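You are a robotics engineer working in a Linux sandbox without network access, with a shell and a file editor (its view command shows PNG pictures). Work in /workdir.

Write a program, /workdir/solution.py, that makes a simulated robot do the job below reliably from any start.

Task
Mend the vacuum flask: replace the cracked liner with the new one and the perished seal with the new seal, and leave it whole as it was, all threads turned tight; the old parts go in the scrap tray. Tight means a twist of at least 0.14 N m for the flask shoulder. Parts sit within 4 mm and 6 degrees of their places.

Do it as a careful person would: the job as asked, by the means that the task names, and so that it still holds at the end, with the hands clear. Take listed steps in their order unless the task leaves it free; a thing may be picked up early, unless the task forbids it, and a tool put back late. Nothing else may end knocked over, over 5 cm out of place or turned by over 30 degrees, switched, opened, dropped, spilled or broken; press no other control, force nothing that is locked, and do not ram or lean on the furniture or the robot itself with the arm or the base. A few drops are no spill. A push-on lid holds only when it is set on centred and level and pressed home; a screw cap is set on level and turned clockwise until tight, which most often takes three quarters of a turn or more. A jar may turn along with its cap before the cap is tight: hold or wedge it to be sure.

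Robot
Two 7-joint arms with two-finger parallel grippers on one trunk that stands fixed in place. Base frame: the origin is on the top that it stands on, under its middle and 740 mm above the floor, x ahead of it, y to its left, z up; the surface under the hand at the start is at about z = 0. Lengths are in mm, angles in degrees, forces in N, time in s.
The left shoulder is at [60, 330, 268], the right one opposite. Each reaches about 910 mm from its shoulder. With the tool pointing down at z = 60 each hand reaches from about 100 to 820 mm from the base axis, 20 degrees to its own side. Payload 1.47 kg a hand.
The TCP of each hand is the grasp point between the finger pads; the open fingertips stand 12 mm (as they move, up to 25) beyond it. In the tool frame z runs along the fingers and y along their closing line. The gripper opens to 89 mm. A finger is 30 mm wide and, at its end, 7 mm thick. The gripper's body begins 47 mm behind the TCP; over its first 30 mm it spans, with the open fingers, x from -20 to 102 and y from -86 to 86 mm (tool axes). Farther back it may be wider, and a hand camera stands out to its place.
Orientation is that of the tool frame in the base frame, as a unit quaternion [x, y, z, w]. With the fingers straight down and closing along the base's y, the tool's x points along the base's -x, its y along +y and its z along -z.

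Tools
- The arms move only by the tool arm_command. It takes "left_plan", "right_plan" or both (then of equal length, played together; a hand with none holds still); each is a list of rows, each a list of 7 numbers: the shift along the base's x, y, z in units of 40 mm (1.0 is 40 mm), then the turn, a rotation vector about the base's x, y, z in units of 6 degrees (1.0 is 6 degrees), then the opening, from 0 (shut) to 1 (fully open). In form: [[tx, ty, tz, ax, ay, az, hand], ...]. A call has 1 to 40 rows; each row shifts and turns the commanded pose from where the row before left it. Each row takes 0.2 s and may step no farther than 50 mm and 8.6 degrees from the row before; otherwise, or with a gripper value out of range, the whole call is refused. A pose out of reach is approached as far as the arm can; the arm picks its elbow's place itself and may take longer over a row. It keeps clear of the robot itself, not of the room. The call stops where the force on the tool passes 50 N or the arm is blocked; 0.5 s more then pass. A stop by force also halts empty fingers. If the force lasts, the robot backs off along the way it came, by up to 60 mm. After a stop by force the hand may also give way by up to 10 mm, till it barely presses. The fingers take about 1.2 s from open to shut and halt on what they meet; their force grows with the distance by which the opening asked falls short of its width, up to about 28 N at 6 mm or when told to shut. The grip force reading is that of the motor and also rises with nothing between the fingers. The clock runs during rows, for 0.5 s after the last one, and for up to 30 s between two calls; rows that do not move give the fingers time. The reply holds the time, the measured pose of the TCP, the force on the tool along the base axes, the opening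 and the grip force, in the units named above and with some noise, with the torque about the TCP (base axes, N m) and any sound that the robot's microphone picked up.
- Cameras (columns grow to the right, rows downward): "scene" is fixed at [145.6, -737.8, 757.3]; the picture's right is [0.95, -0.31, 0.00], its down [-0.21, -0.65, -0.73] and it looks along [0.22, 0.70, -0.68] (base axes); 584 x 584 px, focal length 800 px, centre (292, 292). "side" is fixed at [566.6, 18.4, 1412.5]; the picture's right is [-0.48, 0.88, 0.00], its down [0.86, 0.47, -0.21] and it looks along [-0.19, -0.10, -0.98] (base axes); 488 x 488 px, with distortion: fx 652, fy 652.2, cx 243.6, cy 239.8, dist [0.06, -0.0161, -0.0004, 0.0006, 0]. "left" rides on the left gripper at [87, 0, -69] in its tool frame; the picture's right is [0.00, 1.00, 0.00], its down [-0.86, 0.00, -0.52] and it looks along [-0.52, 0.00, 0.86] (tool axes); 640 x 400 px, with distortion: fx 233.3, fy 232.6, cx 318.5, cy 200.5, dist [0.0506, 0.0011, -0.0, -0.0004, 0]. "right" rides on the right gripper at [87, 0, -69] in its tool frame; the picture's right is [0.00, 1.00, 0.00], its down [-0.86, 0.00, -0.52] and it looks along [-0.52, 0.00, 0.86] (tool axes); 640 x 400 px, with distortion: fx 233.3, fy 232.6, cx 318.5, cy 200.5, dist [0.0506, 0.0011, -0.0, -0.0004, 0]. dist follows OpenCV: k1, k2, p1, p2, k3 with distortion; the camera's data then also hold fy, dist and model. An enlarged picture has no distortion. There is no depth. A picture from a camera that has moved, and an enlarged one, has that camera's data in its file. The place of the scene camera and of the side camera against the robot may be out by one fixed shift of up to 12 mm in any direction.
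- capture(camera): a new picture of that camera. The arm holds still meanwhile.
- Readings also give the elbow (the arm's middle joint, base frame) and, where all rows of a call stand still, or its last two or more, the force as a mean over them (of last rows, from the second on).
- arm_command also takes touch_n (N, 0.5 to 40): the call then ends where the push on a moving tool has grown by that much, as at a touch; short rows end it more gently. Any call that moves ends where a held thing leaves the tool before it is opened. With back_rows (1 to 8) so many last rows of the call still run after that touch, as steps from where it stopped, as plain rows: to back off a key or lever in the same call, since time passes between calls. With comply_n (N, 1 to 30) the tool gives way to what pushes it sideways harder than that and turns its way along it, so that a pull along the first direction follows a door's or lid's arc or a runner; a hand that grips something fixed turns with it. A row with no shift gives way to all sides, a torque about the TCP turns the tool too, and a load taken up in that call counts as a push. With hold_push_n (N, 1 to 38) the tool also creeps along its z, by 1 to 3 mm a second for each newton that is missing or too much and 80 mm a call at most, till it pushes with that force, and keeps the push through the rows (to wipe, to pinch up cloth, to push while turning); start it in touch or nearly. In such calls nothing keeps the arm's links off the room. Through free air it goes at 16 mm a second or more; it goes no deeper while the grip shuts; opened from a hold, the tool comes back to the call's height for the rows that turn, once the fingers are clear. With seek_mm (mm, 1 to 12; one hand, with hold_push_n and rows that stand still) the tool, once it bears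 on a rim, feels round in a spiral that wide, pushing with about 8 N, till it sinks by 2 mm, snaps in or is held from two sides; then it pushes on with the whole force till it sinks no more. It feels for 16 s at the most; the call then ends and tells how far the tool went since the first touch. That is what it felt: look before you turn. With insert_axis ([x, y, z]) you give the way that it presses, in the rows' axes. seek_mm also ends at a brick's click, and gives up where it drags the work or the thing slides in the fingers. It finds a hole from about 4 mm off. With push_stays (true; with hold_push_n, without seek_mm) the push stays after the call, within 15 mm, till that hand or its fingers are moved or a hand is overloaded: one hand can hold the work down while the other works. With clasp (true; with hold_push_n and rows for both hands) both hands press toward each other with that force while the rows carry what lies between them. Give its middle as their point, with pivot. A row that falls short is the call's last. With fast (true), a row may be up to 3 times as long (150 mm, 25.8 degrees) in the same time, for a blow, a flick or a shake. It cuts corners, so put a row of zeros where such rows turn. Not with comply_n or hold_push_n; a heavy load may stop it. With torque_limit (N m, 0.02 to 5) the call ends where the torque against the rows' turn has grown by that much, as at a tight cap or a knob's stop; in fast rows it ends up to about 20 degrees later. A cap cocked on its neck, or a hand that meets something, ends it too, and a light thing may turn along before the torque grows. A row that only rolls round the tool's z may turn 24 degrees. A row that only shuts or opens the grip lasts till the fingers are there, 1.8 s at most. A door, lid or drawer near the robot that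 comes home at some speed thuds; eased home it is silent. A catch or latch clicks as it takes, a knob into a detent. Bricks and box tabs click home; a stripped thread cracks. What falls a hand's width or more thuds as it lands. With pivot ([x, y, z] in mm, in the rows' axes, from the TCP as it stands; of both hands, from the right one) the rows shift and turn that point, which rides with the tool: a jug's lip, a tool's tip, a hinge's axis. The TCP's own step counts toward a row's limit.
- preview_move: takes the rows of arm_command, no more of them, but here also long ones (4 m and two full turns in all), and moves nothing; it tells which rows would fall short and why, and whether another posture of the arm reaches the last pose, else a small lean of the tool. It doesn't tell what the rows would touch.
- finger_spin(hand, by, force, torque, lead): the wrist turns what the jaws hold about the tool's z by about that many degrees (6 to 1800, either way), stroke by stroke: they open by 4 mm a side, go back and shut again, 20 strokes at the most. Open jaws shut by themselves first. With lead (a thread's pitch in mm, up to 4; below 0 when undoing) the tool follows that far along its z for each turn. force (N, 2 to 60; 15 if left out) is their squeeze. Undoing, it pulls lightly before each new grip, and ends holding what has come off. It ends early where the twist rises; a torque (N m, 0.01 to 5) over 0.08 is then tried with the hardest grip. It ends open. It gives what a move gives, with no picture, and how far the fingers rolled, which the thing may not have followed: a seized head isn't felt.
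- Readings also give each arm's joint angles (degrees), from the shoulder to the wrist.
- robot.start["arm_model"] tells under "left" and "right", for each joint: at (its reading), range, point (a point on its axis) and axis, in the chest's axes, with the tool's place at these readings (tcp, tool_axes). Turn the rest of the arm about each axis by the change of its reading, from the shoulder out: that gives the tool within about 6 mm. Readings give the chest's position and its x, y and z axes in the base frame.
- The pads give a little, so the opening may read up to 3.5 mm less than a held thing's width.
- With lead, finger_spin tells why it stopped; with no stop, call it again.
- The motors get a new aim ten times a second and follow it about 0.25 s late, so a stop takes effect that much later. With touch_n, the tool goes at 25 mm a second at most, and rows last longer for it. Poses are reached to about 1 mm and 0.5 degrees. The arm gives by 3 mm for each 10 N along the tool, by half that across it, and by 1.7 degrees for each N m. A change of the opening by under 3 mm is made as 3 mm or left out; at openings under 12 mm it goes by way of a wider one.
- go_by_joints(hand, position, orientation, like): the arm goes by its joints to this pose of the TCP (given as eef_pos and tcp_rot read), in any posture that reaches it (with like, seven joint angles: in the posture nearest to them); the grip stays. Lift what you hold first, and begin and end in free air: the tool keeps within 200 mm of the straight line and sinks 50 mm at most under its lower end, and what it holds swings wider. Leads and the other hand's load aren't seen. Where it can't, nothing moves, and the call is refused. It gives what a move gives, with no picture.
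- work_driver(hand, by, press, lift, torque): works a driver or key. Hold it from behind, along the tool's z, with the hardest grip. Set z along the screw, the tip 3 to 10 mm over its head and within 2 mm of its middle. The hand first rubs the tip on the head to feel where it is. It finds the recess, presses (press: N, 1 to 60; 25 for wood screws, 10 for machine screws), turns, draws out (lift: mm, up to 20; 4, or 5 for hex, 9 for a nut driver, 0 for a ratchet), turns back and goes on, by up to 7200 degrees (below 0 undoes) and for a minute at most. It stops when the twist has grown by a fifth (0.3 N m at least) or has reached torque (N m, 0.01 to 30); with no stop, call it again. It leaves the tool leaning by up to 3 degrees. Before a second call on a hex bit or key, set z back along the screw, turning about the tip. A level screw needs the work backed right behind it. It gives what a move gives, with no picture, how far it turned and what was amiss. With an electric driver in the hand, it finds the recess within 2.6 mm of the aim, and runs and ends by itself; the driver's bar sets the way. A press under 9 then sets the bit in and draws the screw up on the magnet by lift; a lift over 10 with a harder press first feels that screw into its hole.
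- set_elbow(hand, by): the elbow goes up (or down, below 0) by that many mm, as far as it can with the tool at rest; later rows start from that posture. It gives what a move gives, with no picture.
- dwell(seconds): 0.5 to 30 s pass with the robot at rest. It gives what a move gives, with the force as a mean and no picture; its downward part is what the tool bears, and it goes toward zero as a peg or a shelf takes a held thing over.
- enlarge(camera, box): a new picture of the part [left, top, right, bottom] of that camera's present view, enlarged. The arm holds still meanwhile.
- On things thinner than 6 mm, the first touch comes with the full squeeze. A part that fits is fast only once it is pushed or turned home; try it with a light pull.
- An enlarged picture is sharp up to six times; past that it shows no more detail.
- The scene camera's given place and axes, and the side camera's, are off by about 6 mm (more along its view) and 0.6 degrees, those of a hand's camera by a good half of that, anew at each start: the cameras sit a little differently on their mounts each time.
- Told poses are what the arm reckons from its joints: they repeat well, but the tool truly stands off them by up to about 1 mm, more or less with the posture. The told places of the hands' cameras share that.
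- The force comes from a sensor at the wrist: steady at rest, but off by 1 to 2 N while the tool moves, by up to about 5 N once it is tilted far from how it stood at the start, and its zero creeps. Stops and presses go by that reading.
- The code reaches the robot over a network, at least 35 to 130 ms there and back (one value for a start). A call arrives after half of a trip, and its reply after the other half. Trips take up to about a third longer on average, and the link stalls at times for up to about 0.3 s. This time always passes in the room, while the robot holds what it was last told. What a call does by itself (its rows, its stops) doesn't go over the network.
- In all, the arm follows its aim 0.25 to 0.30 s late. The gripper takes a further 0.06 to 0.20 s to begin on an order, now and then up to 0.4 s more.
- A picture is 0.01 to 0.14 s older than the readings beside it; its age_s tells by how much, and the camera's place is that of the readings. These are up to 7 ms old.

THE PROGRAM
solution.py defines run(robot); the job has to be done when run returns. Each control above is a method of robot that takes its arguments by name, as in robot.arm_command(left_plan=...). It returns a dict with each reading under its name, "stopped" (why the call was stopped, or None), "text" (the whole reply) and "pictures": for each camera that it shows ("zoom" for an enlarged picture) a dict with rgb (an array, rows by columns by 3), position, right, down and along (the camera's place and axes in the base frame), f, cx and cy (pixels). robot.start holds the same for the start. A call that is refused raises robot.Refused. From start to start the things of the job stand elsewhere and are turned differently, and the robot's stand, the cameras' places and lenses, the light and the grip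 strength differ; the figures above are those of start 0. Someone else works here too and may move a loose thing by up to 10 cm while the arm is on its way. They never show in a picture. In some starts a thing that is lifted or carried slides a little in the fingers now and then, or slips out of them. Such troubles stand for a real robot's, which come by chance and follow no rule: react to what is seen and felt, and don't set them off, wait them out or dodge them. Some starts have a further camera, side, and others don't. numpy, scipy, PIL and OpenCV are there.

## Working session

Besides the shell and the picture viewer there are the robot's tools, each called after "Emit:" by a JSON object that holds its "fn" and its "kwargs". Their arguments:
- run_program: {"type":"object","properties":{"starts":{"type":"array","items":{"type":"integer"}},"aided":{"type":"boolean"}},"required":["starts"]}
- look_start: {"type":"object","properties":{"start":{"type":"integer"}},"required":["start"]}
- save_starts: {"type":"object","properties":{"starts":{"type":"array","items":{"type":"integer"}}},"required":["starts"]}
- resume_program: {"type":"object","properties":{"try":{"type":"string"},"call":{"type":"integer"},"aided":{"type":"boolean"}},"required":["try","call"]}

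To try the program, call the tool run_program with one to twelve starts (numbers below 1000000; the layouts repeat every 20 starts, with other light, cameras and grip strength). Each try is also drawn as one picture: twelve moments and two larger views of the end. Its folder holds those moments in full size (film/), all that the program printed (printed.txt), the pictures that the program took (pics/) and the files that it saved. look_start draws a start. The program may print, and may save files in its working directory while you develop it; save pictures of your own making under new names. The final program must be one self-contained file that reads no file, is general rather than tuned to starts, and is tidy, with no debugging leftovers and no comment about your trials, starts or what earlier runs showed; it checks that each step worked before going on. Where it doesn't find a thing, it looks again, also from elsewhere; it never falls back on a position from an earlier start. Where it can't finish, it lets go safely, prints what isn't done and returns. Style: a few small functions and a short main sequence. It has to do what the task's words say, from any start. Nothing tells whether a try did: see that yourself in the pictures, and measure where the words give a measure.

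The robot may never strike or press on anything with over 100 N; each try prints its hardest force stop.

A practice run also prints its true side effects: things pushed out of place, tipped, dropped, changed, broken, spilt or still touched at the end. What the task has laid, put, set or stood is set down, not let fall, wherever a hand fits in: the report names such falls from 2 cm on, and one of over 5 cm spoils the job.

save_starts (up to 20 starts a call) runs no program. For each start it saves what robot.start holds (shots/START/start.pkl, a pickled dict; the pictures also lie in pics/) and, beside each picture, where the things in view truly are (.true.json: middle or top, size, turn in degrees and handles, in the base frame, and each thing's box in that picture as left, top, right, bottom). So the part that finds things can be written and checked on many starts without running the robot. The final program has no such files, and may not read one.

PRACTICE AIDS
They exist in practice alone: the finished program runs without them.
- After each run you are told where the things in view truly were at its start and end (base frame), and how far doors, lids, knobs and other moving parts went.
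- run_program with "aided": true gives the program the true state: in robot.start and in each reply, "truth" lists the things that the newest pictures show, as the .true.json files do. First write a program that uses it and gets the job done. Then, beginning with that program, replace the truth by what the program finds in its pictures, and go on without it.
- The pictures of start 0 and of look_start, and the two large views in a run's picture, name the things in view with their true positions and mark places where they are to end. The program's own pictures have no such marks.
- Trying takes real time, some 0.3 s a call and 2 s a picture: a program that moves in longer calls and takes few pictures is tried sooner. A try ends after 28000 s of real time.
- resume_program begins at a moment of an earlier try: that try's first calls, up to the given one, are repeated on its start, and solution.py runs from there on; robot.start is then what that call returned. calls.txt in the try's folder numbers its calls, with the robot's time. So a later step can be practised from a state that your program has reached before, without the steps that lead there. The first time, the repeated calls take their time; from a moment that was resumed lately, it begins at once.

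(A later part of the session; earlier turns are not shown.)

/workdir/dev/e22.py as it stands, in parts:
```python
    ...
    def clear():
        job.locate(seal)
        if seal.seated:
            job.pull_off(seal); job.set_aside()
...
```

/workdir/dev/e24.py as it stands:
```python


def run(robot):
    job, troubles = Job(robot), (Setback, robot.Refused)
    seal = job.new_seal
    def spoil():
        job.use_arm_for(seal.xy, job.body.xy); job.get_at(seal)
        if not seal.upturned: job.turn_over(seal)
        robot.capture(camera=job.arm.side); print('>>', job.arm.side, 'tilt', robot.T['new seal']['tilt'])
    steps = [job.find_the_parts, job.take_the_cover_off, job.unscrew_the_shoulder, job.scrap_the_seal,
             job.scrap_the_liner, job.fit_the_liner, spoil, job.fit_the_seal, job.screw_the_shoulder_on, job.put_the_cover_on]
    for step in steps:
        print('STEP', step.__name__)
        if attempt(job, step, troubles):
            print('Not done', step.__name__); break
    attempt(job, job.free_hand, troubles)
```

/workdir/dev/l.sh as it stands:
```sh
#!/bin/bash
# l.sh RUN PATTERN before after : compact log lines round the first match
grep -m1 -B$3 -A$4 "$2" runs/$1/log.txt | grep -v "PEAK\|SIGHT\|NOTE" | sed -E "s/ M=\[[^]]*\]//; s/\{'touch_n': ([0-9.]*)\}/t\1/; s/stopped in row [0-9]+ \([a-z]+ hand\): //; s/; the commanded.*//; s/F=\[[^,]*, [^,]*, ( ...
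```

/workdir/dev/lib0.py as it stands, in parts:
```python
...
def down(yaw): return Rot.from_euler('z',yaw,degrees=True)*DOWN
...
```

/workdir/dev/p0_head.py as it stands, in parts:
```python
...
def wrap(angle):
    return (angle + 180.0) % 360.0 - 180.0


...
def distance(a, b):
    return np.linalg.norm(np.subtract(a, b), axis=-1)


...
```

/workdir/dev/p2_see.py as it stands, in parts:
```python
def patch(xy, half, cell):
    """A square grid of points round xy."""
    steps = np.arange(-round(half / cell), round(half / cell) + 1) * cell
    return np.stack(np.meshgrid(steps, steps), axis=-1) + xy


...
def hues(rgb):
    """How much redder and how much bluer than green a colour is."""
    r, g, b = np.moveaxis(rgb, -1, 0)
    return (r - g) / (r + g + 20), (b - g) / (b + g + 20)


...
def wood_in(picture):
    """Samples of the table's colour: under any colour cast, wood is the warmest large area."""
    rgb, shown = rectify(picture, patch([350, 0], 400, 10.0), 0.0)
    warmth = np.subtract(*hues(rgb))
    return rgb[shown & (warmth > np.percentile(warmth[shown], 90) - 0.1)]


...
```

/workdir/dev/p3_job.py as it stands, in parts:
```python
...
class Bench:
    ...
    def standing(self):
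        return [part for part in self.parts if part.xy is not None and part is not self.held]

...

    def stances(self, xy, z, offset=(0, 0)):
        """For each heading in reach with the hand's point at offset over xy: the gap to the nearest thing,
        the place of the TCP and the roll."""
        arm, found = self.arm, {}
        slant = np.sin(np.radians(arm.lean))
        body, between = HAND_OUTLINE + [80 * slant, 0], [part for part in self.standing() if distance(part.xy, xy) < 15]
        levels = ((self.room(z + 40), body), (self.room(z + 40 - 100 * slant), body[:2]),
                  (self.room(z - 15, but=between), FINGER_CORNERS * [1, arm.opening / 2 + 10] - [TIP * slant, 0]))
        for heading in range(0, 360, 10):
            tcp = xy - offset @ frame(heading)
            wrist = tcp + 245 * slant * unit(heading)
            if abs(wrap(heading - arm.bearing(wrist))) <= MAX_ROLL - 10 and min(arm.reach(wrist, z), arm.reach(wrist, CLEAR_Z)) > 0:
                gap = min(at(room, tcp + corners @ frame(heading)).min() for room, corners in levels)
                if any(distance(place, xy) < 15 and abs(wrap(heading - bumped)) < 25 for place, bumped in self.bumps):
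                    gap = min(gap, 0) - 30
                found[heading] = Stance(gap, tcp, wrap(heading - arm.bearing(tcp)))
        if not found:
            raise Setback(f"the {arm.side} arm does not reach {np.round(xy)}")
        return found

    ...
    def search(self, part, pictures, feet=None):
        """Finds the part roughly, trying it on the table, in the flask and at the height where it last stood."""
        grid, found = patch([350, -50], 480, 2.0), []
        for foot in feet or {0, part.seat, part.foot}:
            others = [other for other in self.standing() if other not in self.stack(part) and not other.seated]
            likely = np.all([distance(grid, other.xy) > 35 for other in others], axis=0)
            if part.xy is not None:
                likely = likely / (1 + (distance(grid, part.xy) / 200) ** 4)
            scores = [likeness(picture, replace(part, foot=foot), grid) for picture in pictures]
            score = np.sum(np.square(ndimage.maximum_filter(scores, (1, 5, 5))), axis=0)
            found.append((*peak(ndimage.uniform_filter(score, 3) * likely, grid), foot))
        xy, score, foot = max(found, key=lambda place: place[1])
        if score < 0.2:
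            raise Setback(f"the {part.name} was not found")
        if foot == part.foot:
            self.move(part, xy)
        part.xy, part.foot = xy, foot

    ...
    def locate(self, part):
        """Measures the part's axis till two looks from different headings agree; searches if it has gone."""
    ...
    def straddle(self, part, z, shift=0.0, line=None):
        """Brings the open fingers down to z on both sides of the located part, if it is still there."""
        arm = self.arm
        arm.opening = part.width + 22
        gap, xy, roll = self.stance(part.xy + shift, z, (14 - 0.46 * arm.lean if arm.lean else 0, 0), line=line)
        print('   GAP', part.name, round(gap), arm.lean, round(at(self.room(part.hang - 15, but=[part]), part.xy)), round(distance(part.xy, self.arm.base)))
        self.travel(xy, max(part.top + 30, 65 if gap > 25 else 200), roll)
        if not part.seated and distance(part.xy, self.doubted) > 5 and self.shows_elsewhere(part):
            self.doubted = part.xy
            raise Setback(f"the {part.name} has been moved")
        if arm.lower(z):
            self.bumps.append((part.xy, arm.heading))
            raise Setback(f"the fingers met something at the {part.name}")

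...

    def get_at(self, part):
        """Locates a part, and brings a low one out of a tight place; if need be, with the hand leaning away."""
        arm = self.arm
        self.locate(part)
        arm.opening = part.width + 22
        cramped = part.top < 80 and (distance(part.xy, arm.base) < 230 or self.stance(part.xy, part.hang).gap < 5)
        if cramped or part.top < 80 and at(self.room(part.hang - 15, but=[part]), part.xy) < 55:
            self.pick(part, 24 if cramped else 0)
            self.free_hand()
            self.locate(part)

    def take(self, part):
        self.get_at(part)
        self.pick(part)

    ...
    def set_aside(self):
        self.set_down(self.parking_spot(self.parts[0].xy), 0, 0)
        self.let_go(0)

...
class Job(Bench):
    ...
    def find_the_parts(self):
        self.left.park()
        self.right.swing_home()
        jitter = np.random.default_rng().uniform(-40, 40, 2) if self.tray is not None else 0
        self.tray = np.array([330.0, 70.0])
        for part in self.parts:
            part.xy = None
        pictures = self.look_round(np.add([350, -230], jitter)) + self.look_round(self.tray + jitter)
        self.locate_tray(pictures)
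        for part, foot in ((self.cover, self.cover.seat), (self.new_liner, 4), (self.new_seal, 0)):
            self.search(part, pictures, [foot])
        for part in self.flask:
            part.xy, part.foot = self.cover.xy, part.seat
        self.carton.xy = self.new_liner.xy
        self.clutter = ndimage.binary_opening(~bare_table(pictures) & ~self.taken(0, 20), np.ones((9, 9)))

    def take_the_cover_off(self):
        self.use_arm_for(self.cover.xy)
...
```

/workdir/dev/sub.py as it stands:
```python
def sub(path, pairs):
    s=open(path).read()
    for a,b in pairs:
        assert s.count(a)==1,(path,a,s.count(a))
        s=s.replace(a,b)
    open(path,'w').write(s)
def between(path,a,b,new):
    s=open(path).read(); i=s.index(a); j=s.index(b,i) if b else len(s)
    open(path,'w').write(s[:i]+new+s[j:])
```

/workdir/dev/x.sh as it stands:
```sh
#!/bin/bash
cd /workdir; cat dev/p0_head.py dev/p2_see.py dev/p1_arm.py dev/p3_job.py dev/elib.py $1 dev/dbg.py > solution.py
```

Emit:
{"fn": "run_program", "kwargs": {"starts": [3,6,2,7,12,15,18,19], "aided": true}}

```text
start 3: the program ran to its end; ended at 730 s after 375 calls; force stops 0; side effects: none; picture: runs/079_start3/film.png
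truly, at the start (base frame, mm): flask body middle [324.0, -156.0, 68.0], turned -90.0 degrees; new liner middle [389.0, -311.0, 96.0], turned -119.0 degrees; new seal middle [534.0, -229.0, 6.0], turned 177.0 degrees; flask cover middle [324.0, -131.0, 207.0], turned -90.0 degrees; flask shoulder middle [324.0, -131.0, 166.0], turned -90.0 degrees; scrap tray top [383.0, 150.0, 4.0], turned 90.0 degrees; liner carton middle [389.0, -311.0, 25.0], turned -119.0 degrees; flask leaflet middle [630.0, 102.0, 133.0], turned -94.0 degrees; scrap tray middle [383.0, 150.0, 18.0], turned -90.0 degrees
truly, at the end (base frame, mm): flask body middle [335.0, -151.0, 68.0], turned -69.0 degrees; new liner middle [326.0, -126.0, 103.0], turned 21.0 degrees; new seal middle [248.0, -752.0, 6.0], turned 123.0 degrees; flask cover middle [153.0, -7.0, 36.0], turned -112.0 degrees; flask shoulder middle [590.0, -351.0, 43.0], turned -86.0 degrees; cracked liner middle [340.0, 154.0, 97.0], turned -70.0 degrees; perished seal middle [430.0, 153.0, 10.0], turned 23.0 degrees; scrap tray top [383.0, 150.0, 4.0], turned 90.0 degrees; white rail middle [263.0, -1075.0, 13.0], turned -89.0 degrees; white rail middle [319.0, -1075.0, 13.0], turned -91.0 degrees
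>> right tilt 180
Setback: the new seal lay upside down.
!! Trace 44, in _quantile_ureduce_func
    result = _quantile(arr,
                       quantiles=q,
    ...<2 lines>...
                       out=out,
                       weights=wgt)
    slices_having_nans = np.isnan(arr[-1, ...])
                                  ~~~^^^^^^^^^
IndexError: index -1 is out of bounds for axis 0 with size 0

start 6: the program ran to its end; ended at 909 s after 503 calls; force stops 0; side effects: none; picture: runs/079_start6/film.png
truly, at the start (base frame, mm): flask body middle [232.0, 93.0, 68.0], turned -106.0 degrees; new liner middle [332.0, -186.0, 96.0], turned -92.0 degrees; new seal middle [325.0, -58.0, 6.0], turned 18.0 degrees; flask cover middle [239.0, 117.0, 207.0], turned -106.0 degrees; flask shoulder middle [239.0, 117.0, 166.0], turned -106.0 degrees; scrap tray top [333.0, 350.0, 4.0], turned 90.0 degrees
truly, at the end (base frame, mm): flask body middle [240.0, 93.0, 68.0], turned -91.0 degrees; new liner middle [242.0, 118.0, 103.0], turned -113.0 degrees; new seal middle [-74.0, -128.0, 21.0], turned 21.0 degrees; pouring ring middle [525.0, -95.0, 88.0], turned -104.0 degrees; cork stopper middle [525.0, -95.0, 84.0], turned -104.0 degrees; flask cover middle [425.0, 14.0, 36.0], turned -78.0 degrees; flask shoulder middle [525.0, -95.0, 43.0], turned -104.0 degrees; cracked liner middle [295.0, 356.0, 97.0], turned -91.0 degrees; perished seal middle [385.0, 351.0, 10.0], turned -114.0 degrees; scrap tray top [333.0, 350.0, 4.0], turned 90.0 degrees
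>> right tilt 180
Setback: the new seal was not found.
Setback: the new seal was not found.
Setback: the new seal was not found.
Setback: the new seal was not found.
Setback: the new seal was not found.
Setback: the new seal was not found.
Setback: the new seal was not found.
Setback: the new seal was not found.
Not done fit_the_seal

start 2: the program ran to its end; ended at 1353 s after 694 calls; force stops 1, the hardest at 50 N; side effects: none; picture: runs/079_start2/film.png
truly, at the start (base frame, mm): flask body middle [181.0, 50.0, 68.0], turned -130.0 degrees; new liner middle [327.0, -299.0, 96.0], turned -99.0 degrees; new seal middle [323.0, 84.0, 6.0], turned 155.0 degrees; flask cover middle [198.0, 70.0, 207.0], turned -130.0 degrees; flask shoulder middle [198.0, 70.0, 166.0], turned -130.0 degrees; scrap tray top [283.0, 250.0, 4.0], turned 90.0 degrees; scrap tray middle [283.0, 250.0, 18.0], turned -90.0 degrees
truly, at the end (base frame, mm): flask body middle [190.0, 53.0, 68.0], turned -123.0 degrees; new liner middle [205.0, 75.0, 103.0], turned -145.0 degrees; new seal middle [204.0, 74.0, 192.0], turned -21.0 degrees; pouring ring middle [204.0, 74.0, 211.0], turned -136.0 degrees; cork stopper middle [205.0, 75.0, 207.0], turned -115.0 degrees; flask cover middle [204.0, 75.0, 207.0], turned -51.0 degrees; flask shoulder middle [204.0, 74.0, 166.0], turned -136.0 degrees; cracked liner middle [245.0, 250.0, 97.0], turned -114.0 degrees; perished seal middle [335.0, 250.0, 10.0], turned -94.0 degrees; scrap tray top [283.0, 250.0, 4.0], turned 90.0 degrees
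>> right tilt 180
Setback: the right hand was held up on its way (stopped in row 12 (right hand): the held thing left the tool; the commanded pose is now the measured one).
Setback: the fingers met something at the new seal.
Setback: the fingers met something at the new seal.
Setback: the new seal lay upside down.

start 7: the program ran to its end; ended at 1225 s after 640 calls; force stops 0; side effects: none; picture: runs/079_start7/film.png
truly, at the start (base frame, mm): flask body middle [258.0, -64.0, 68.0], turned -69.0 degrees; new liner middle [497.0, -381.0, 96.0], turned -103.0 degrees; new seal middle [424.0, -229.0, 6.0], turned 75.0 degrees; flask cover middle [249.0, -40.0, 207.0], turned -69.0 degrees; flask shoulder middle [249.0, -40.0, 166.0], turned -69.0 degrees; scrap tray top [383.0, 150.0, 4.0], turned 90.0 degrees; scrap tray middle [383.0, 150.0, 18.0], turned -90.0 degrees; flask leaflet middle [634.0, -16.0, 133.0], turned -83.0 degrees
truly, at the end (base frame, mm): flask body middle [269.0, -54.0, 68.0], turned -43.0 degrees; new liner middle [251.0, -36.0, 103.0], turned 67.0 degrees; new seal middle [522.0, -123.0, 6.0], turned 37.0 degrees; pouring ring middle [355.0, -480.0, 88.0], turned -104.0 degrees; cork stopper middle [354.0, -480.0, 84.0], turned -105.0 degrees; flask cover middle [441.0, -103.0, 36.0], turned 179.0 degrees; flask shoulder middle [355.0, -480.0, 43.0], turned -104.0 degrees; cracked liner middle [341.0, 155.0, 97.0], turned -44.0 degrees; perished seal middle [431.0, 155.0, 10.0], turned 45.0 degrees; scrap tray top [383.0, 150.0, 4.0], turned 90.0 degrees; liner carton middle [497.0, -381.0, 25.0], turned -103.0 degrees; flask leaflet middle [642.0, -13.0, 133.0], turned -82.0 degrees
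>> right tilt 180
Setback: the right hand was held up on its way (stopped in row 28 (right hand): the held thing left the tool; the commanded pose is now the measured one).
Setback: the fingers met something at the new seal.
Setback: the fingers met something at the new seal.
Setback: the fingers met something at the new seal.
Setback: the fingers met something at the new seal.
Setback: the fingers met something at the new seal.
Setback: the fingers met something at the new seal.
Setback: the fingers met something at the new seal.
Not done fit_the_seal

start 12: the program ran to its end; ended at 998 s after 484 calls; force stops 0; side effects: none; picture: runs/079_start12/film.png
truly, at the start (base frame, mm): flask body middle [349.0, -80.0, 68.0], turned -110.0 degrees; new liner middle [530.0, -273.0, 96.0], turned -89.0 degrees; new seal middle [374.0, -228.0, 6.0], turned 31.0 degrees; flask cover middle [357.0, -56.0, 207.0], turned -110.0 degrees; flask shoulder middle [357.0, -56.0, 166.0], turned -110.0 degrees; scrap tray top [383.0, 250.0, 4.0], turned 90.0 degrees; scrap tray middle [383.0, 250.0, 18.0], turned -90.0 degrees; flask leaflet middle [642.0, 239.0, 133.0], turned -84.0 degrees
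truly, at the end (base frame, mm): flask body middle [358.0, -76.0, 68.0], turned -108.0 degrees; new liner middle [366.0, -51.0, 103.0], turned -167.0 degrees; new seal middle [366.0, -52.0, 192.0], turned -44.0 degrees; pouring ring middle [366.0, -51.0, 211.0], turned -38.0 degrees; cork stopper middle [367.0, -51.0, 207.0], turned -25.0 degrees; flask cover middle [366.0, -51.0, 207.0], turned -8.0 degrees; flask shoulder middle [365.0, -52.0, 166.0], turned -38.0 degrees; cracked liner middle [345.0, 254.0, 97.0], turned -98.0 degrees; perished seal middle [435.0, 254.0, 10.0], turned -97.0 degrees; scrap tray top [383.0, 250.0, 4.0], turned 90.0 degrees
>> right tilt 180
Setback: the new seal lay upside down.

start 15: the program ran to its end; ended at 1111 s after 550 calls; force stops 0; side effects: none; picture: runs/079_start15/film.png
truly, at the start (base frame, mm): flask body middle [273.0, -32.0, 68.0], turned -65.0 degrees; new liner middle [420.0, -300.0, 96.0], turned -127.0 degrees; new seal middle [315.0, -181.0, 6.0], turned -11.0 degrees; flask cover middle [262.0, -9.0, 207.0], turned -65.0 degrees; flask shoulder middle [262.0, -9.0, 166.0], turned -65.0 degrees; scrap tray top [383.0, 250.0, 4.0], turned 90.0 degrees; liner carton middle [420.0, -300.0, 25.0], turned -127.0 degrees
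truly, at the end (base frame, mm): flask body middle [279.0, -22.0, 68.0], turned -50.0 degrees; new liner middle [263.0, -3.0, 103.0], turned 28.0 degrees; new seal middle [263.0, -3.0, 192.0], turned -59.0 degrees; pouring ring middle [262.0, -2.0, 211.0], turned -5.0 degrees; cork stopper middle [263.0, -3.0, 207.0], turned 10.0 degrees; flask cover middle [262.0, -2.0, 207.0], turned 37.0 degrees; flask shoulder middle [262.0, -2.0, 166.0], turned -5.0 degrees; cracked liner middle [345.0, 256.0, 97.0], turned -48.0 degrees; perished seal middle [433.0, 257.0, 10.0], turned -45.0 degrees; scrap tray top [383.0, 250.0, 4.0], turned 90.0 degrees
>> right tilt 180
Setback: the new seal lay upside down.
Setback: the fingers met something at the new seal.

start 18: the program ran to its end; ended at 1098 s after 528 calls; force stops 0; side effects: none; picture: runs/079_start18/film.png
truly, at the start (base frame, mm): flask body middle [360.0, -105.0, 68.0], turned -89.0 degrees; new liner middle [510.0, -203.0, 96.0], turned -65.0 degrees; new seal middle [415.0, -320.0, 6.0], turned -124.0 degrees; flask cover middle [359.0, -79.0, 207.0], turned -89.0 degrees; flask shoulder middle [359.0, -79.0, 166.0], turned -89.0 degrees; scrap tray top [383.0, 250.0, 4.0], turned 90.0 degrees
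truly, at the end (base frame, mm): flask body middle [365.0, -102.0, 68.0], turned -81.0 degrees; new liner middle [361.0, -78.0, 103.0], turned -150.0 degrees; new seal middle [361.0, -77.0, 192.0], turned -134.0 degrees; flask cover middle [361.0, -78.0, 207.0], turned 102.0 degrees; flask shoulder middle [361.0, -77.0, 166.0], turned -56.0 degrees; cracked liner middle [345.0, 255.0, 97.0], turned -69.0 degrees; perished seal middle [434.0, 255.0, 10.0], turned -80.0 degrees; scrap tray top [383.0, 250.0, 4.0], turned 90.0 degrees; liner carton middle [510.0, -203.0, 25.0], turned -65.0 degrees
>> right tilt 180
Setback: the new seal lay upside down.
Setback: the right hand was held up on its way (stopped in row 5 (right hand): the held thing left the tool; the commanded pose is now the measured one).
Setback: the fingers met something at the flask shoulder.

start 19: the program ran to its end; ended at 1082 s after 520 calls; force stops 0; side effects: none; picture: runs/079_start19/film.png
truly, at the start (base frame, mm): flask body middle [374.0, -107.0, 68.0], turned -85.0 degrees; new liner middle [275.0, -258.0, 96.0], turned -90.0 degrees; new seal middle [256.0, 4.0, 6.0], turned -4.0 degrees; flask cover middle [372.0, -82.0, 207.0], turned -85.0 degrees; flask shoulder middle [372.0, -82.0, 166.0], turned -85.0 degrees; scrap tray top [283.0, 250.0, 4.0], turned 90.0 degrees; flask leaflet middle [530.0, 234.0, 133.0], turned -92.0 degrees; liner carton middle [275.0, -258.0, 25.0], turned -90.0 degrees
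truly, at the end (base frame, mm): flask body middle [395.0, -96.0, 68.0], turned -67.0 degrees; new liner middle [386.0, -72.0, 103.0], turned -176.0 degrees; new seal middle [386.0, -73.0, 192.0], turned 33.0 degrees; flask cover middle [385.0, -73.0, 207.0], turned 25.0 degrees; flask shoulder middle [386.0, -73.0, 166.0], turned -14.0 degrees; cracked liner middle [245.0, 260.0, 97.0], turned -64.0 degrees; perished seal middle [335.0, 254.0, 10.0], turned -44.0 degrees; scrap tray top [283.0, 250.0, 4.0], turned 90.0 degrees; liner carton middle [275.0, -258.0, 25.0], turned -90.0 degrees
>> right tilt 180
Setback: the new seal lay upside down.
```

```bash
cd /workdir; echo == 6; grep -n "T new seal\|LEANING\|GAP new seal\|STEP\|Setback" runs/079_start6/log.txt | sed -n '/spoil/,$p' | cut -c1-110 | head -30; echo == 7; grep "GAP new seal\|T new seal\|STOP\|T flask cover\|T flask leaflet" runs/079_start7/log.txt | tail -22 | sed -E 's/ M=\[[^]]*\]//; s/STOP stopped in.*//; s/ g=.* j/ j/' | cut -c1-150; echo == 2; W=170 dev/l.sh 079_start2 "50 N\|passed\|too high\|over 50" 8 2
```

```text
== 6
275:STEP spoil
282:   SIGHT new seal [324.03, -58.17] [0.0, 0.0]
287:   SIGHT new seal [324.41, -57.96] [0.0, 0.0]
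289:   GAP new seal 30 0.0 70 379
300:      T new seal [365.0, 76.0, 280.0] yaw -12.0 tilt 0 [274.0, 286.0]
305:      T new seal [505.0, -36.0, 279.0] yaw 168.0 tilt 0 [273.0, 286.0]
318:      T new seal [435.0, 21.0, 78.0] yaw 148.0 tilt 0 [72.0, 84.0]
321:   SIGHT new seal [434.16, 20.87] [0.0, 0.0]
326:   SIGHT new seal [434.11, 20.89] [0.0, 0.0]
330:   GAP new seal 49 55 -29 513
341:   LEANING [ 455. -240.] 75.16648189186458 65
355:      T new seal [457.0, -230.0, 6.0] yaw 30.0 tilt 180 [0.0, 12.0]
357:STEP fit_the_seal
393:   SIGHT new seal [456.52, -229.97] [0.0, 0.0]
398:   SIGHT new seal [456.18, -230.01] [0.0, 0.0]
400:   GAP new seal 43 0 73 409
411:      T new seal [365.0, 77.0, 280.0] yaw -24.0 tilt 180 [274.0, 287.0]
416:      T new seal [505.0, -35.0, 281.0] yaw 156.0 tilt 179 [274.0, 287.0]
429:      T new seal [466.0, -65.0, 274.0] yaw 132.0 tilt 141 [252.0, 295.0]
434:      T new seal [366.0, 40.0, 397.0] yaw 131.0 tilt 97 [369.0, 424.0]
438:      T new seal [-74.0, -128.0, 21.0] yaw 21.0 tilt 90 [-6.0, 48.0]
442:Setback: the new seal was not found.
487:Setback: the new seal was not found.
532:Setback: the new seal was not found.
577:Setback: the new seal was not found.
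622:Setback: the new seal was not found.
667:Setback: the new seal was not found.
712:Setback: the new seal was not found.
757:Setback: the new seal was not found.
== 7
   SIGHT new seal [521.7, -122.15] [0.0, 0.0]
   SIGHT new seal [521.65, -122.2] [0.0, 0.0]
   GAP new seal -45 24 30 506
 447  871.9 r 36 {'touch_n': 3.0} p=[521.4, -119.3, 38.8] h=-100 F=[0.6, 0.2, -0.5] w=66.5 j=[28, 21, -8, 127, 54, 30, 75] 
      T flask cover [436.0, -98.0, 36.0] yaw 180.0 tilt 0 [0.0, 72.0]
      T flask leaflet [642.0, -13.0, 133.0] yaw -82.0 tilt 0 [0.0, 265.0]
   SIGHT new seal [521.79, -121.86] [0.0, 0.0]
   SIGHT new seal [521.76, -122.24] [0.0, 0.0]
   GAP new seal -50 24 30 506
 495  958.1 r 36 {'touch_n': 3.0} p=[524.5, -123.3, 51.1] h=150 F=[-0.3, 0.0, -0.3] w=66.5 j=[42, 20, -14, 129, -40, 25, -85] 
   SIGHT new seal [521.63, -122.6] [0.0, 0.0]
   SIGHT new seal [521.55, -122.29] [0.0, 0.0]
   GAP new seal -50 24 30 506
 541 1042.7 r 36 {'touch_n': 3.0} p=[524.5, -122.9, 50.5] h=150 F=[0.1, -0.1, -0.3] w=66.5 j=[42, 20, -15, 129, -40, 25, -85] 
   SIGHT new seal [521.62, -122.13] [0.0, 0.0]
   SIGHT new seal [521.67, -122.05] [0.0, 0.0]
   GAP new seal -50 24 30 506
 588 1127.8 r 36 {'touch_n': 3.0} p=[524.2, -123.3, 50.0] h=150 F=[0.1, -0.3, -0.1] w=66.5 j=[42, 20, -15, 129, -40, 25, -85] 
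   SIGHT new seal [521.67, -121.78] [0.0, 0.0]
   SIGHT new seal [521.41, -122.0] [0.0, 0.0]
   GAP new seal -50 24 30 506
 635 1213.2 r 36 {'touch_n': 3.0} p=[524.1, -123.6, 49.2] h=150 F=[-0.1, 0.0, -0.1] w=66.5 j=[44, 20, -16, 129, -40, 24, -85] 
== 2
UNDERSIDE 0.59
LOCATED new seal [468.64,-350.07] err [ 0.6 -2.1] cam [-4.1,1.49,-0.24,0.04]
GAP new seal 15 0 60 409
425 r 4  p=[468.6,-349.2,300.1] h=-90 F0.0 w=66.5 g=0.1 j=[-16,-14,12,119,3,74,85]
426 r 5  p=[468.6,-349.7,199.7] h=-90 F0.2 w=66.5 g=0.0 j=[-16,-10,13,132,2,57,85]
427 r capture straddle:new seal
THERE new seal 1.0 0.76
428 r 37 t3.0 p=[472.2,-350.0,71.2] h=-90 F5.1 w=66.5 g=0.2 j=[-15,4,12,142,-4,32,90] STOP the force on the tool passed its limit at 50 N (the readings are from after th
Setback: the fingers met something at the new seal.
```

View /workdir/runs/079_start7/film.png

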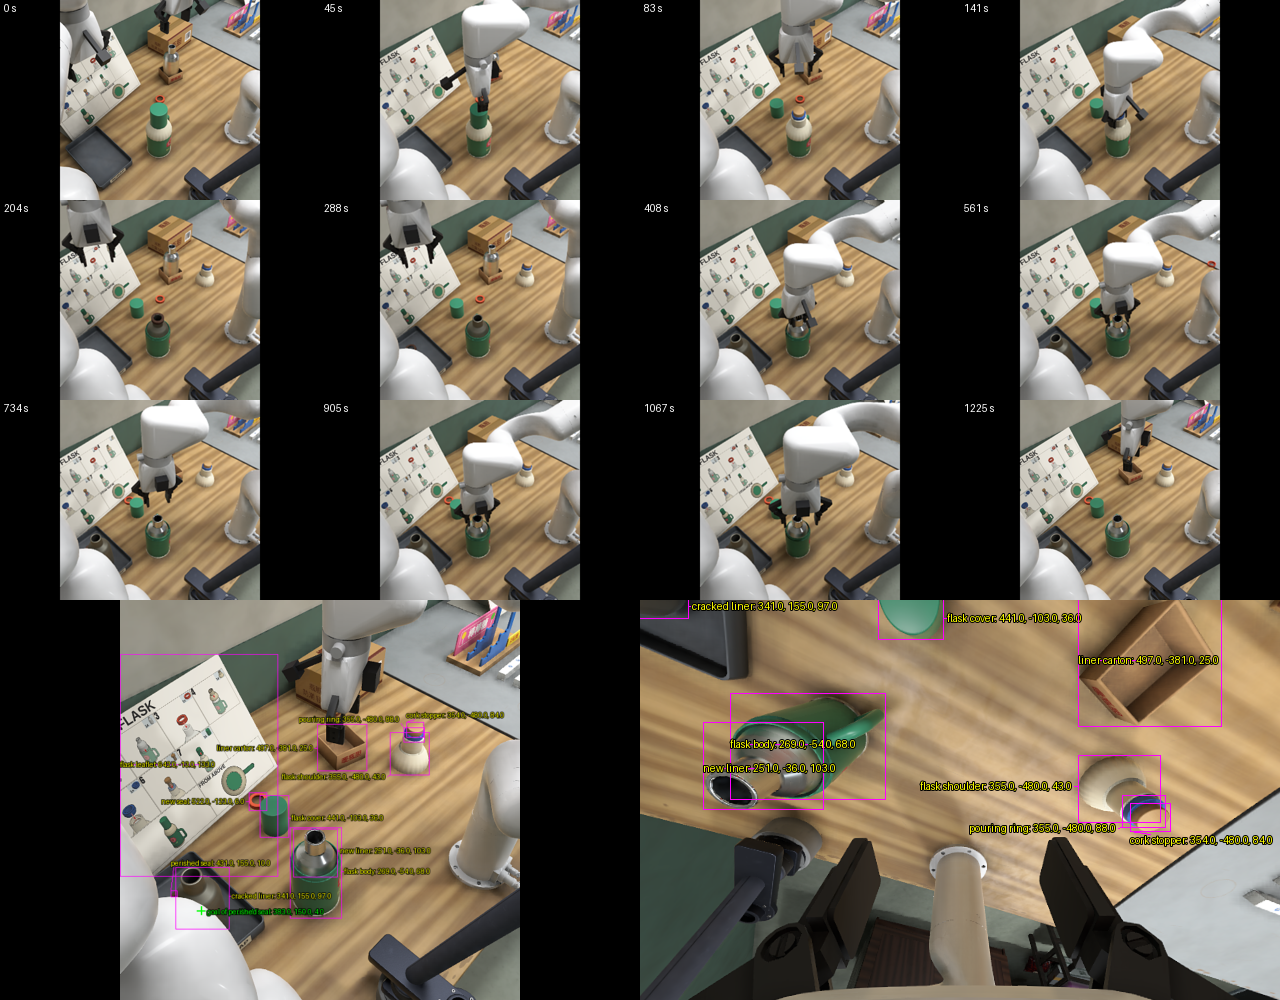

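```bash
cd /workdir && sed -n '417,438p' runs/079_start6/log.txt | grep -v "PEAK\|NOTE" | sed -E 's/ M=\[[^]]*\]//; s/stopped in row.*//; s/ j=\[[^]]*\]//' | cut -c1-140; echo; grep -B12 -A3 "Setback: the fingers" runs/079_start15/log.txt | grep -v "PEAK\|NOTE\|SIGHT" | sed -E 's/ M=\[[^]]*\]//; s/stopped in row.*//; s/ j=\[[^]]*\]//' | cut -c1-140; grep -A14 -m1 "LEANING.*120\|LEANING" runs/079_start3/log.txt | grep "LEANING\|T new seal"; grep "LEANING" runs/079_*/log.txt | cut -c10-80
```

```text
   SIGHT flask cover [436.25, 21.46] 
   LOCATED flask cover [436.19, 21.38] err [-0.8 -0.6] cam [-2.15, -2.35, 0.02, -0.24]
 271  549.6 r 6  p=[436.0, 21.2, 299.6] h=120 F=[-0.4, 0.8, 0.1] w=20.4 g=27.4
 272  551.6 r 7  p=[436.6, 20.8, 122.3] h=120 F=[-0.4, 0.7, 0.1] w=20.4 g=27.0
 273  553.2 r 5 {'touch_n': 2.5} p=[435.6, 20.6, 105.4] h=120 F=[-0.5, 0.8, 0.2] w=20.4 g=27.5
 274  555.1 r 10 {'touch_n': 1.5} p=[436.0, 21.0, 97.9] h=120 F=[-0.3, 0.5, 0.5] w=20.4 g=27.1 STOP 
 275  557.1 r 3  p=[435.9, 21.0, 98.3] h=120 F=[-0.48, 0.57, 1.62] w=60.8 g=0.1
 276  558.3 r 3  p=[437.1, 21.0, 128.5] h=120 F=[-0.6, 0.7, 0.0] w=59.6 g=0.1
 277  560.5 r 8  p=[435.5, 21.2, 300.5] h=120 F=[-0.4, 1.1, 0.1] w=59.6 g=0.1
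 278  561.9 r 4  p=[483.1, -55.5, 300.0] h=120 F=[-0.5, 0.7, 0.1] w=59.6 g=0.1
 279 r enlarge locate:new seal
      T new seal [466.0, -65.0, 274.0] yaw 132.0 tilt 141 [252.0, 295.0]
      T flask cover [425.0, 14.0, 36.0] yaw -78.0 tilt 0 [0.0, 72.0]
 280  563.8 r 6  p=[386.8, 57.9, 430.4] h=130 F=[-0.4, 0.7, 0.2] w=59.6 g=0.1
 281 r capture look_round:new seal
      T new seal [366.0, 40.0, 397.0] yaw 131.0 tilt 97 [369.0, 424.0]
 282  569.1 r 23  p=[464.1, -35.0, 430.3] h=-50 F=[-0.3, 0.7, 0.1] w=59.6 g=0.1
 283 r capture look_round:new seal
      T new seal [-74.0, -128.0, 21.0] yaw 21.0 tilt 90 [-6.0, 48.0]

   THERE new seal 1.0 0.82
 367  740.0 r 10 {'touch_n': 3.0} p=[503.7, -488.0, 25.0] h=-70 F=[-0.4, 0.2, -0.1] w=65.5 g=0.1
 368  741.8 r 3  p=[503.7, -488.0, 25.1] h=-70 F=[-0.39, 0.22, 0.18] w=42.5 g=1.2
 369  743.5 r 3  p=[503.7, -488.0, 25.1] h=-70 F=[-0.42, 0.23, 0.07] w=65.9 g=0.0
   GAUGE new seal -70 -0.67 [0.0, 0.0]
   GAP new seal 25 0 105 471
 370  746.6 r 12  p=[503.6, -487.6, 300.5] h=-70 F=[0.1, 0.4, -0.1] w=65.9 g=0.1
 371  749.6 r 12  p=[503.7, -487.5, 300.0] h=20 F=[-0.1, 0.2, 0.0] w=65.9 g=0.0
 372  752.1 r 9  p=[503.5, -487.8, 64.9] h=20 F=[-0.2, 0.3, 0.0] w=65.9 g=0.1
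 373 r capture straddle:new seal
   THERE new seal 1.0 0.78
 374  754.4 r 10 {'touch_n': 3.0} p=[503.8, -487.2, 39.3] h=20 F=[-0.5, 0.3, -0.2] w=65.9 g=0.1 STOP 
Setback: the fingers met something at the new seal.
 375  755.3 r 1  p=[503.9, -487.3, 39.5] h=20 F=[-0.93, 0.22, -0.05] w=65.9 g=0.1
 376  756.9 r 3  p=[503.9, -487.3, 39.5] h=20 F=[-0.53, 0.23, -0.14] w=82.1 g=0.0
 377  760.0 r 12  p=[503.6, -487.6, 301.0] h=20 F=[-0.6, 0.1, -0.1] w=82.1 g=0.1
   LEANING [ 260. -750.] 130.0 -90
start12/log.txt:   LEANING [275. 110.] 75.0 -65
start12/log.txt:   LEANING [275. 110.] 75.0 -65
start15/log.txt:   LEANING [ 510. -480.] 89.02246907382425 -90
start15/log.txt:   LEANING [ 510. -480.] 89.02246907382425 -90
start18/log.txt:   LEANING [ 385. -530.] 70.0 -65
start18/log.txt:   LEANING [ 385. -530.] 70.0 -65
start19/log.txt:   LEANING [300.  95.] 80.0 -65
start19/log.txt:   LEANING [300.  95.] 80.0 -65
start2/log.txt:   LEANING [ 450. -360.] 78.10249675906653 65
start2/log.txt:   LEANING [ 450. -360.] 78.10249675906653 65
start3/log.txt:   LEANING [ 260. -750.] 130.0 -90
start3/log.txt:   LEANING [ 260. -750.] 130.0 -90
start6/log.txt:   LEANING [ 455. -240.] 75.16648189186458 65
start7/log.txt:   LEANING [ 260. -750.] 130.0 -90
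```

```bash
cd /workdir && python3 - <<'E'
import sys; sys.path.insert(0,'dev')
from sub import *
sub('dev/p2_see.py',[
('''    warmth = np.subtract(*hues(rgb))
    return rgb[shown & (warmth > np.percentile(warmth[shown], 90) - 0.1)]
''','''    colours = rgb[shown]
    warmth = np.subtract(*hues(colours))
    return colours[warmth > np.percentile(warmth, 90) - 0.1] if shown.any() else colours
'''),
])
sub('dev/p3_job.py',[
('''                if any(distance(place, xy) < 15 and abs(wrap(heading - bumped)) < 25 for place, bumped in self.bumps):
                    gap = min(gap, 0) - 30
''','''                for bumped in self.bumps_at(xy):
                    gap = min(gap, 0) - 30 if abs(wrap(heading - bumped)) < 25 else gap
'''),
('''    def stances(self''','''    def bumps_at(self, xy):
        return [heading for place, heading in self.bumps if distance(place, xy) < 15]

    def stances(self'''),
('grid, found = patch([350, -50], 480, 2.0), []','grid, found = patch([350, -50] if part.xy is None else part.xy, 480, 2.0), []'),
('65 if gap > 25 else 200','80 if gap > 25 else 200'),
('''    def get_at(self, part):
''','''    def make_room(self, part):
        """Moves parked parts away from one to which the hand could not get down."""
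        for other in self.standing():
            if other.width and other.foot == 0 and not other.soft and 15 < distance(other.xy, part.xy) < 140:
                self.bumps.clear()
                self.take(other)
                self.set_aside()

    def get_at(self, part):
'''),
('''        arm = self.arm
        self.locate(part)
        arm.opening = part.width + 22
''','''        arm = self.arm
        if self.bumps_at(part.xy):
            self.make_room(part)
        self.locate(part)
        arm.opening = part.width + 22
'''),
('''np.ones((9, 9)))
''','''np.ones((9, 9)))
        self.clutter[[0, -1]] = True
'''),
])
E
dev/x.sh dev/e24.py
```

```text
(no output)
```

Emit:
{"fn": "run_program", "kwargs": {"starts": [3,6,7,0,4,5,10,14], "aided": true}}

```text
start 3: the program ran to its end; ended at 1029 s after 543 calls; force stops 0; side effects: none; picture: runs/080_start3/film.png
truly, at the start (base frame, mm): flask body middle [324.0, -156.0, 68.0], turned -90.0 degrees; new liner middle [389.0, -311.0, 96.0], turned -119.0 degrees; new seal middle [534.0, -229.0, 6.0], turned 177.0 degrees; flask cover middle [324.0, -131.0, 207.0], turned -90.0 degrees; flask shoulder middle [324.0, -131.0, 166.0], turned -90.0 degrees; scrap tray top [383.0, 150.0, 4.0], turned 90.0 degrees; liner carton middle [389.0, -311.0, 25.0], turned -119.0 degrees; flask leaflet middle [630.0, 102.0, 133.0], turned -94.0 degrees; scrap tray middle [383.0, 150.0, 18.0], turned -90.0 degrees
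truly, at the end (base frame, mm): flask body middle [328.0, -150.0, 68.0], turned -87.0 degrees; new liner middle [327.0, -124.0, 103.0], turned 6.0 degrees; new seal middle [327.0, -124.0, 192.0], turned 65.0 degrees; flask cover middle [326.0, -125.0, 207.0], turned 9.0 degrees; flask shoulder middle [327.0, -125.0, 166.0], turned 55.0 degrees; scrap tray top [383.0, 150.0, 4.0], turned 90.0 degrees; liner carton middle [389.0, -311.0, 25.0], turned -119.0 degrees
>> right tilt 180
Setback: the new seal lay upside down.

start 6: the program ran to its end; ended at 1062 s after 520 calls; force stops 0; side effects: none; picture: runs/080_start6/film.png
truly, at the start (base frame, mm): flask body middle [232.0, 93.0, 68.0], turned -106.0 degrees; new liner middle [332.0, -186.0, 96.0], turned -92.0 degrees; new seal middle [325.0, -58.0, 6.0], turned 18.0 degrees; flask cover middle [239.0, 117.0, 207.0], turned -106.0 degrees; flask shoulder middle [239.0, 117.0, 166.0], turned -106.0 degrees; scrap tray top [333.0, 350.0, 4.0], turned 90.0 degrees
truly, at the end (base frame, mm): flask body middle [235.0, 96.0, 68.0], turned -94.0 degrees; new liner middle [237.0, 121.0, 103.0], turned -116.0 degrees; new seal middle [237.0, 121.0, 192.0], turned 169.0 degrees; pouring ring middle [237.0, 121.0, 211.0], turned 53.0 degrees; cork stopper middle [237.0, 121.0, 207.0], turned 55.0 degrees; flask cover middle [238.0, 122.0, 207.0], turned 83.0 degrees; flask shoulder middle [237.0, 122.0, 166.0], turned 53.0 degrees; cracked liner middle [296.0, 355.0, 97.0], turned -92.0 degrees; perished seal middle [385.0, 351.0, 10.0], turned -115.0 degrees; scrap tray top [333.0, 350.0, 4.0], turned 90.0 degrees; liner carton middle [332.0, -186.0, 25.0], turned -92.0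 degrees
>> right tilt 180
Setback: the new seal lay upside down.
Setback: the new seal has been moved.

start 7: the program ran to its end; ended at 1148 s after 551 calls; force stops 0; side effects: none; picture: runs/080_start7/film.png
truly, at the start (base frame, mm): flask body middle [258.0, -64.0, 68.0], turned -69.0 degrees; new liner middle [497.0, -381.0, 96.0], turned -103.0 degrees; new seal middle [424.0, -229.0, 6.0], turned 75.0 degrees; flask cover middle [249.0, -40.0, 207.0], turned -69.0 degrees; flask shoulder middle [249.0, -40.0, 166.0], turned -69.0 degrees; scrap tray top [383.0, 150.0, 4.0], turned 90.0 degrees; scrap tray middle [383.0, 150.0, 18.0], turned -90.0 degrees; flask leaflet middle [634.0, -16.0, 133.0], turned -83.0 degrees
truly, at the end (base frame, mm): flask body middle [264.0, -56.0, 68.0], turned -56.0 degrees; new liner middle [250.0, -35.0, 103.0], turned 55.0 degrees; new seal middle [250.0, -35.0, 192.0], turned -59.0 degrees; flask cover middle [249.0, -34.0, 207.0], turned 32.0 degrees; flask shoulder middle [250.0, -35.0, 166.0], turned -130.0 degrees; cracked liner middle [341.0, 155.0, 97.0], turned -46.0 degrees; scrap tray top [383.0, 150.0, 4.0], turned 90.0 degrees
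>> right tilt 180
Setback: the new seal lay upside down.

start 0: the program ran to its end; ended at 1080 s after 527 calls; force stops 0; side effects: none; picture: runs/080_start0/film.png
truly, at the start (base frame, mm): flask body middle [357.0, -154.0, 68.0], turned -68.0 degrees; new liner middle [419.0, -347.0, 96.0], turned -122.0 degrees; new seal middle [169.0, -246.0, 6.0], turned 30.0 degrees; flask cover middle [348.0, -131.0, 207.0], turned -68.0 degrees; flask shoulder middle [348.0, -131.0, 166.0], turned -68.0 degrees; scrap tray top [383.0, 150.0, 4.0], turned 90.0 degrees; scrap tray middle [383.0, 150.0, 18.0], turned -90.0 degrees; flask leaflet middle [637.0, 69.0, 133.0], turned -84.0 degrees; liner carton middle [419.0, -347.0, 25.0], turned -122.0 degrees
truly, at the end (base frame, mm): flask body middle [377.0, -140.0, 68.0], turned -43.0 degrees; new liner middle [359.0, -122.0, 103.0], turned 167.0 degrees; new seal middle [359.0, -123.0, 192.0], turned 102.0 degrees; flask cover middle [358.0, -123.0, 207.0], turned 126.0 degrees; flask shoulder middle [359.0, -123.0, 166.0], turned -79.0 degrees; cracked liner middle [343.0, 156.0, 97.0], turned -42.0 degrees; scrap tray top [383.0, 150.0, 4.0], turned 90.0 degrees; liner carton middle [419.0, -347.0, 25.0], turned -122.0 degrees
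>> right tilt 180
Setback: the new seal lay upside down.

start 4: the program ran to its end; ended at 1091 s after 578 calls; force stops 0; side effects: none; picture: runs/080_start4/film.png
truly, at the start (base frame, mm): flask body middle [282.0, 94.0, 68.0], turned -149.0 degrees; new liner middle [475.0, -156.0, 96.0], turned -82.0 degrees; new seal middle [188.0, -211.0, 6.0], turned -66.0 degrees; flask cover middle [304.0, 108.0, 207.0], turned -149.0 degrees; flask shoulder middle [304.0, 108.0, 166.0], turned -149.0 degrees; scrap tray top [333.0, 300.0, 4.0], turned 90.0 degrees; scrap tray middle [333.0, 300.0, 18.0], turned -90.0 degrees; flask leaflet middle [587.0, 203.0, 133.0], turned -93.0 degrees; liner carton middle [475.0, -156.0, 25.0], turned -82.0 degrees
truly, at the end (base frame, mm): flask body middle [286.0, 91.0, 68.0], turned -133.0 degrees; new liner middle [303.0, 110.0, 103.0], turned 58.0 degrees; new seal middle [539.0, -496.0, 21.0], turned -21.0 degrees; pouring ring middle [155.0, -39.0, 88.0], turned -179.0 degrees; cork stopper middle [155.0, -41.0, 84.0], turned 180.0 degrees; flask cover middle [295.0, -106.0, 36.0], turned -171.0 degrees; flask shoulder middle [155.0, -39.0, 43.0], turned -179.0 degrees; cracked liner middle [294.0, 305.0, 97.0], turned -135.0 degrees; perished seal middle [389.0, 306.0, 10.0], turned -155.0 degrees; scrap tray top [333.0, 300.0, 4.0], turned 90.0 degrees
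>> right tilt 180
Setback: the new seal was not found.
Setback: the new seal was not found.
Setback: the new seal was not found.
Setback: the new seal was not found.
Setback: the new seal was not found.
Setback: the new seal was not found.
Setback: the new seal was not found.
Setback: the new seal was not found.
Not done fit_the_seal

start 5: the program ran to its end; ended at 1284 s after 670 calls; force stops 0; side effects: none; picture: runs/080_start5/film.png
truly, at the start (base frame, mm): flask body middle [118.0, -40.0, 68.0], turned -96.0 degrees; new liner middle [255.0, -245.0, 96.0], turned -117.0 degrees; new seal middle [370.0, -31.0, 6.0], turned -67.0 degrees; flask cover middle [121.0, -15.0, 207.0], turned -96.0 degrees; flask shoulder middle [121.0, -15.0, 166.0], turned -96.0 degrees; scrap tray top [283.0, 250.0, 4.0], turned 90.0 degrees; scrap tray middle [283.0, 250.0, 18.0], turned -90.0 degrees; flask leaflet middle [543.0, 111.0, 133.0], turned -95.0 degrees
truly, at the end (base frame, mm): flask body middle [122.0, -40.0, 68.0], turned -95.0 degrees; new liner middle [123.0, -16.0, 103.0], turned 173.0 degrees; new seal middle [124.0, -16.0, 192.0], turned -25.0 degrees; pouring ring middle [124.0, -15.0, 211.0], turned -10.0 degrees; cork stopper middle [123.0, -16.0, 207.0], turned -4.0 degrees; flask cover middle [124.0, -15.0, 207.0], turned -154.0 degrees; flask shoulder middle [124.0, -15.0, 166.0], turned -10.0 degrees; cracked liner middle [245.0, 257.0, 97.0], turned -85.0 degrees; perished seal middle [334.0, 256.0, 10.0], turned -105.0 degrees; scrap tray top [283.0, 250.0, 4.0], turned 90.0 degrees; liner carton middle [255.0, -245.0, 25.0], turned -117.0 degrees
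>> right tilt 180
Setback: the fingers met something at the new seal.
Setback: the fingers met something at the new seal.
Setback: the new seal lay upside down.

start 10: the program ran to its end; ended at 1121 s after 557 calls; force stops 0; side effects: none; picture: runs/080_start10/film.png
truly, at the start (base frame, mm): flask body middle [315.0, 77.0, 68.0], turned -48.0 degrees; new liner middle [474.0, -163.0, 96.0], turned -120.0 degrees; new seal middle [476.0, 110.0, 6.0], turned -42.0 degrees; flask cover middle [298.0, 96.0, 207.0], turned -48.0 degrees; flask shoulder middle [298.0, 96.0, 166.0], turned -48.0 degrees; scrap tray top [383.0, 350.0, 4.0], turned 90.0 degrees; scrap tray middle [383.0, 350.0, 18.0], turned -90.0 degrees; liner carton middle [474.0, -163.0, 25.0], turned -120.0 degrees; flask leaflet middle [635.0, 298.0, 133.0], turned -85.0 degrees
truly, at the end (base frame, mm): flask body middle [319.0, 87.0, 68.0], turned -28.0 degrees; new liner middle [296.0, 100.0, 103.0], turned 19.0 degrees; new seal middle [569.0, -399.0, 6.0], turned 32.0 degrees; pouring ring middle [151.0, -45.0, 88.0], turned -78.0 degrees; cork stopper middle [150.0, -46.0, 84.0], turned -78.0 degrees; flask cover middle [305.0, -111.0, 36.0], turned -66.0 degrees; flask shoulder middle [151.0, -45.0, 43.0], turned -78.0 degrees; cracked liner middle [342.0, 355.0, 97.0], turned -26.0 degrees; perished seal middle [428.0, 352.0, 10.0], turned -36.0 degrees; scrap tray top [383.0, 350.0, 4.0], turned 90.0 degrees; liner carton middle [474.0, -163.0, 25.0], turned -120.0 degrees
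Setback: the left hand was held up on its way (stopped in row 6 (left hand): the held thing left the tool; the commanded pose is now the measured one).
>> right tilt 0
Setback: the fingers met something at the new seal.
Setback: the fingers met something at the new seal.
Setback: the fingers met something at the new seal.
Setback: the fingers met something at the new seal.
Setback: the fingers met something at the new seal.
Setback: the fingers met something at the new seal.
Setback: the fingers met something at the new seal.
Setback: the fingers met something at the new seal.
Not done fit_the_seal

start 14: the program ran to its end; ended at 1306 s after 680 calls; force stops 0; side effects: none; picture: runs/080_start14/film.png
truly, at the start (base frame, mm): flask body middle [395.0, -136.0, 68.0], turned -39.0 degrees; new liner middle [391.0, -330.0, 96.0], turned -80.0 degrees; new seal middle [233.0, -150.0, 6.0], turned -101.0 degrees; flask cover middle [375.0, -120.0, 207.0], turned -39.0 degrees; flask shoulder middle [375.0, -120.0, 166.0], turned -39.0 degrees; scrap tray top [333.0, 200.0, 4.0], turned 90.0 degrees; flask leaflet middle [560.0, 206.0, 133.0], turned -90.0 degrees; scrap tray middle [333.0, 200.0, 18.0], turned -90.0 degrees; liner carton middle [391.0, -330.0, 25.0], turned -80.0 degrees
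truly, at the end (base frame, mm): flask body middle [398.0, -123.0, 68.0], turned -23.0 degrees; new liner middle [374.0, -114.0, 103.0], turned -153.0 degrees; new seal middle [374.0, -113.0, 192.0], turned -18.0 degrees; pouring ring middle [374.0, -113.0, 211.0], turned 105.0 degrees; cork stopper middle [374.0, -113.0, 207.0], turned 105.0 degrees; flask cover middle [374.0, -113.0, 207.0], turned 147.0 degrees; flask shoulder middle [374.0, -113.0, 166.0], turned 105.0 degrees; cracked liner middle [292.0, 200.0, 97.0], turned -20.0 degrees; perished seal middle [373.0, 204.0, 10.0], turned 176.0 degrees; scrap tray top [333.0, 200.0, 4.0], turned 90.0 degrees; liner carton middle [391.0, -330.0, 25.0], turned -80.0 degrees
>> right tilt 180
Setback: the new seal lay upside down.
Setback: the new seal does not sit level.
Setback: the new seal has been moved.
```

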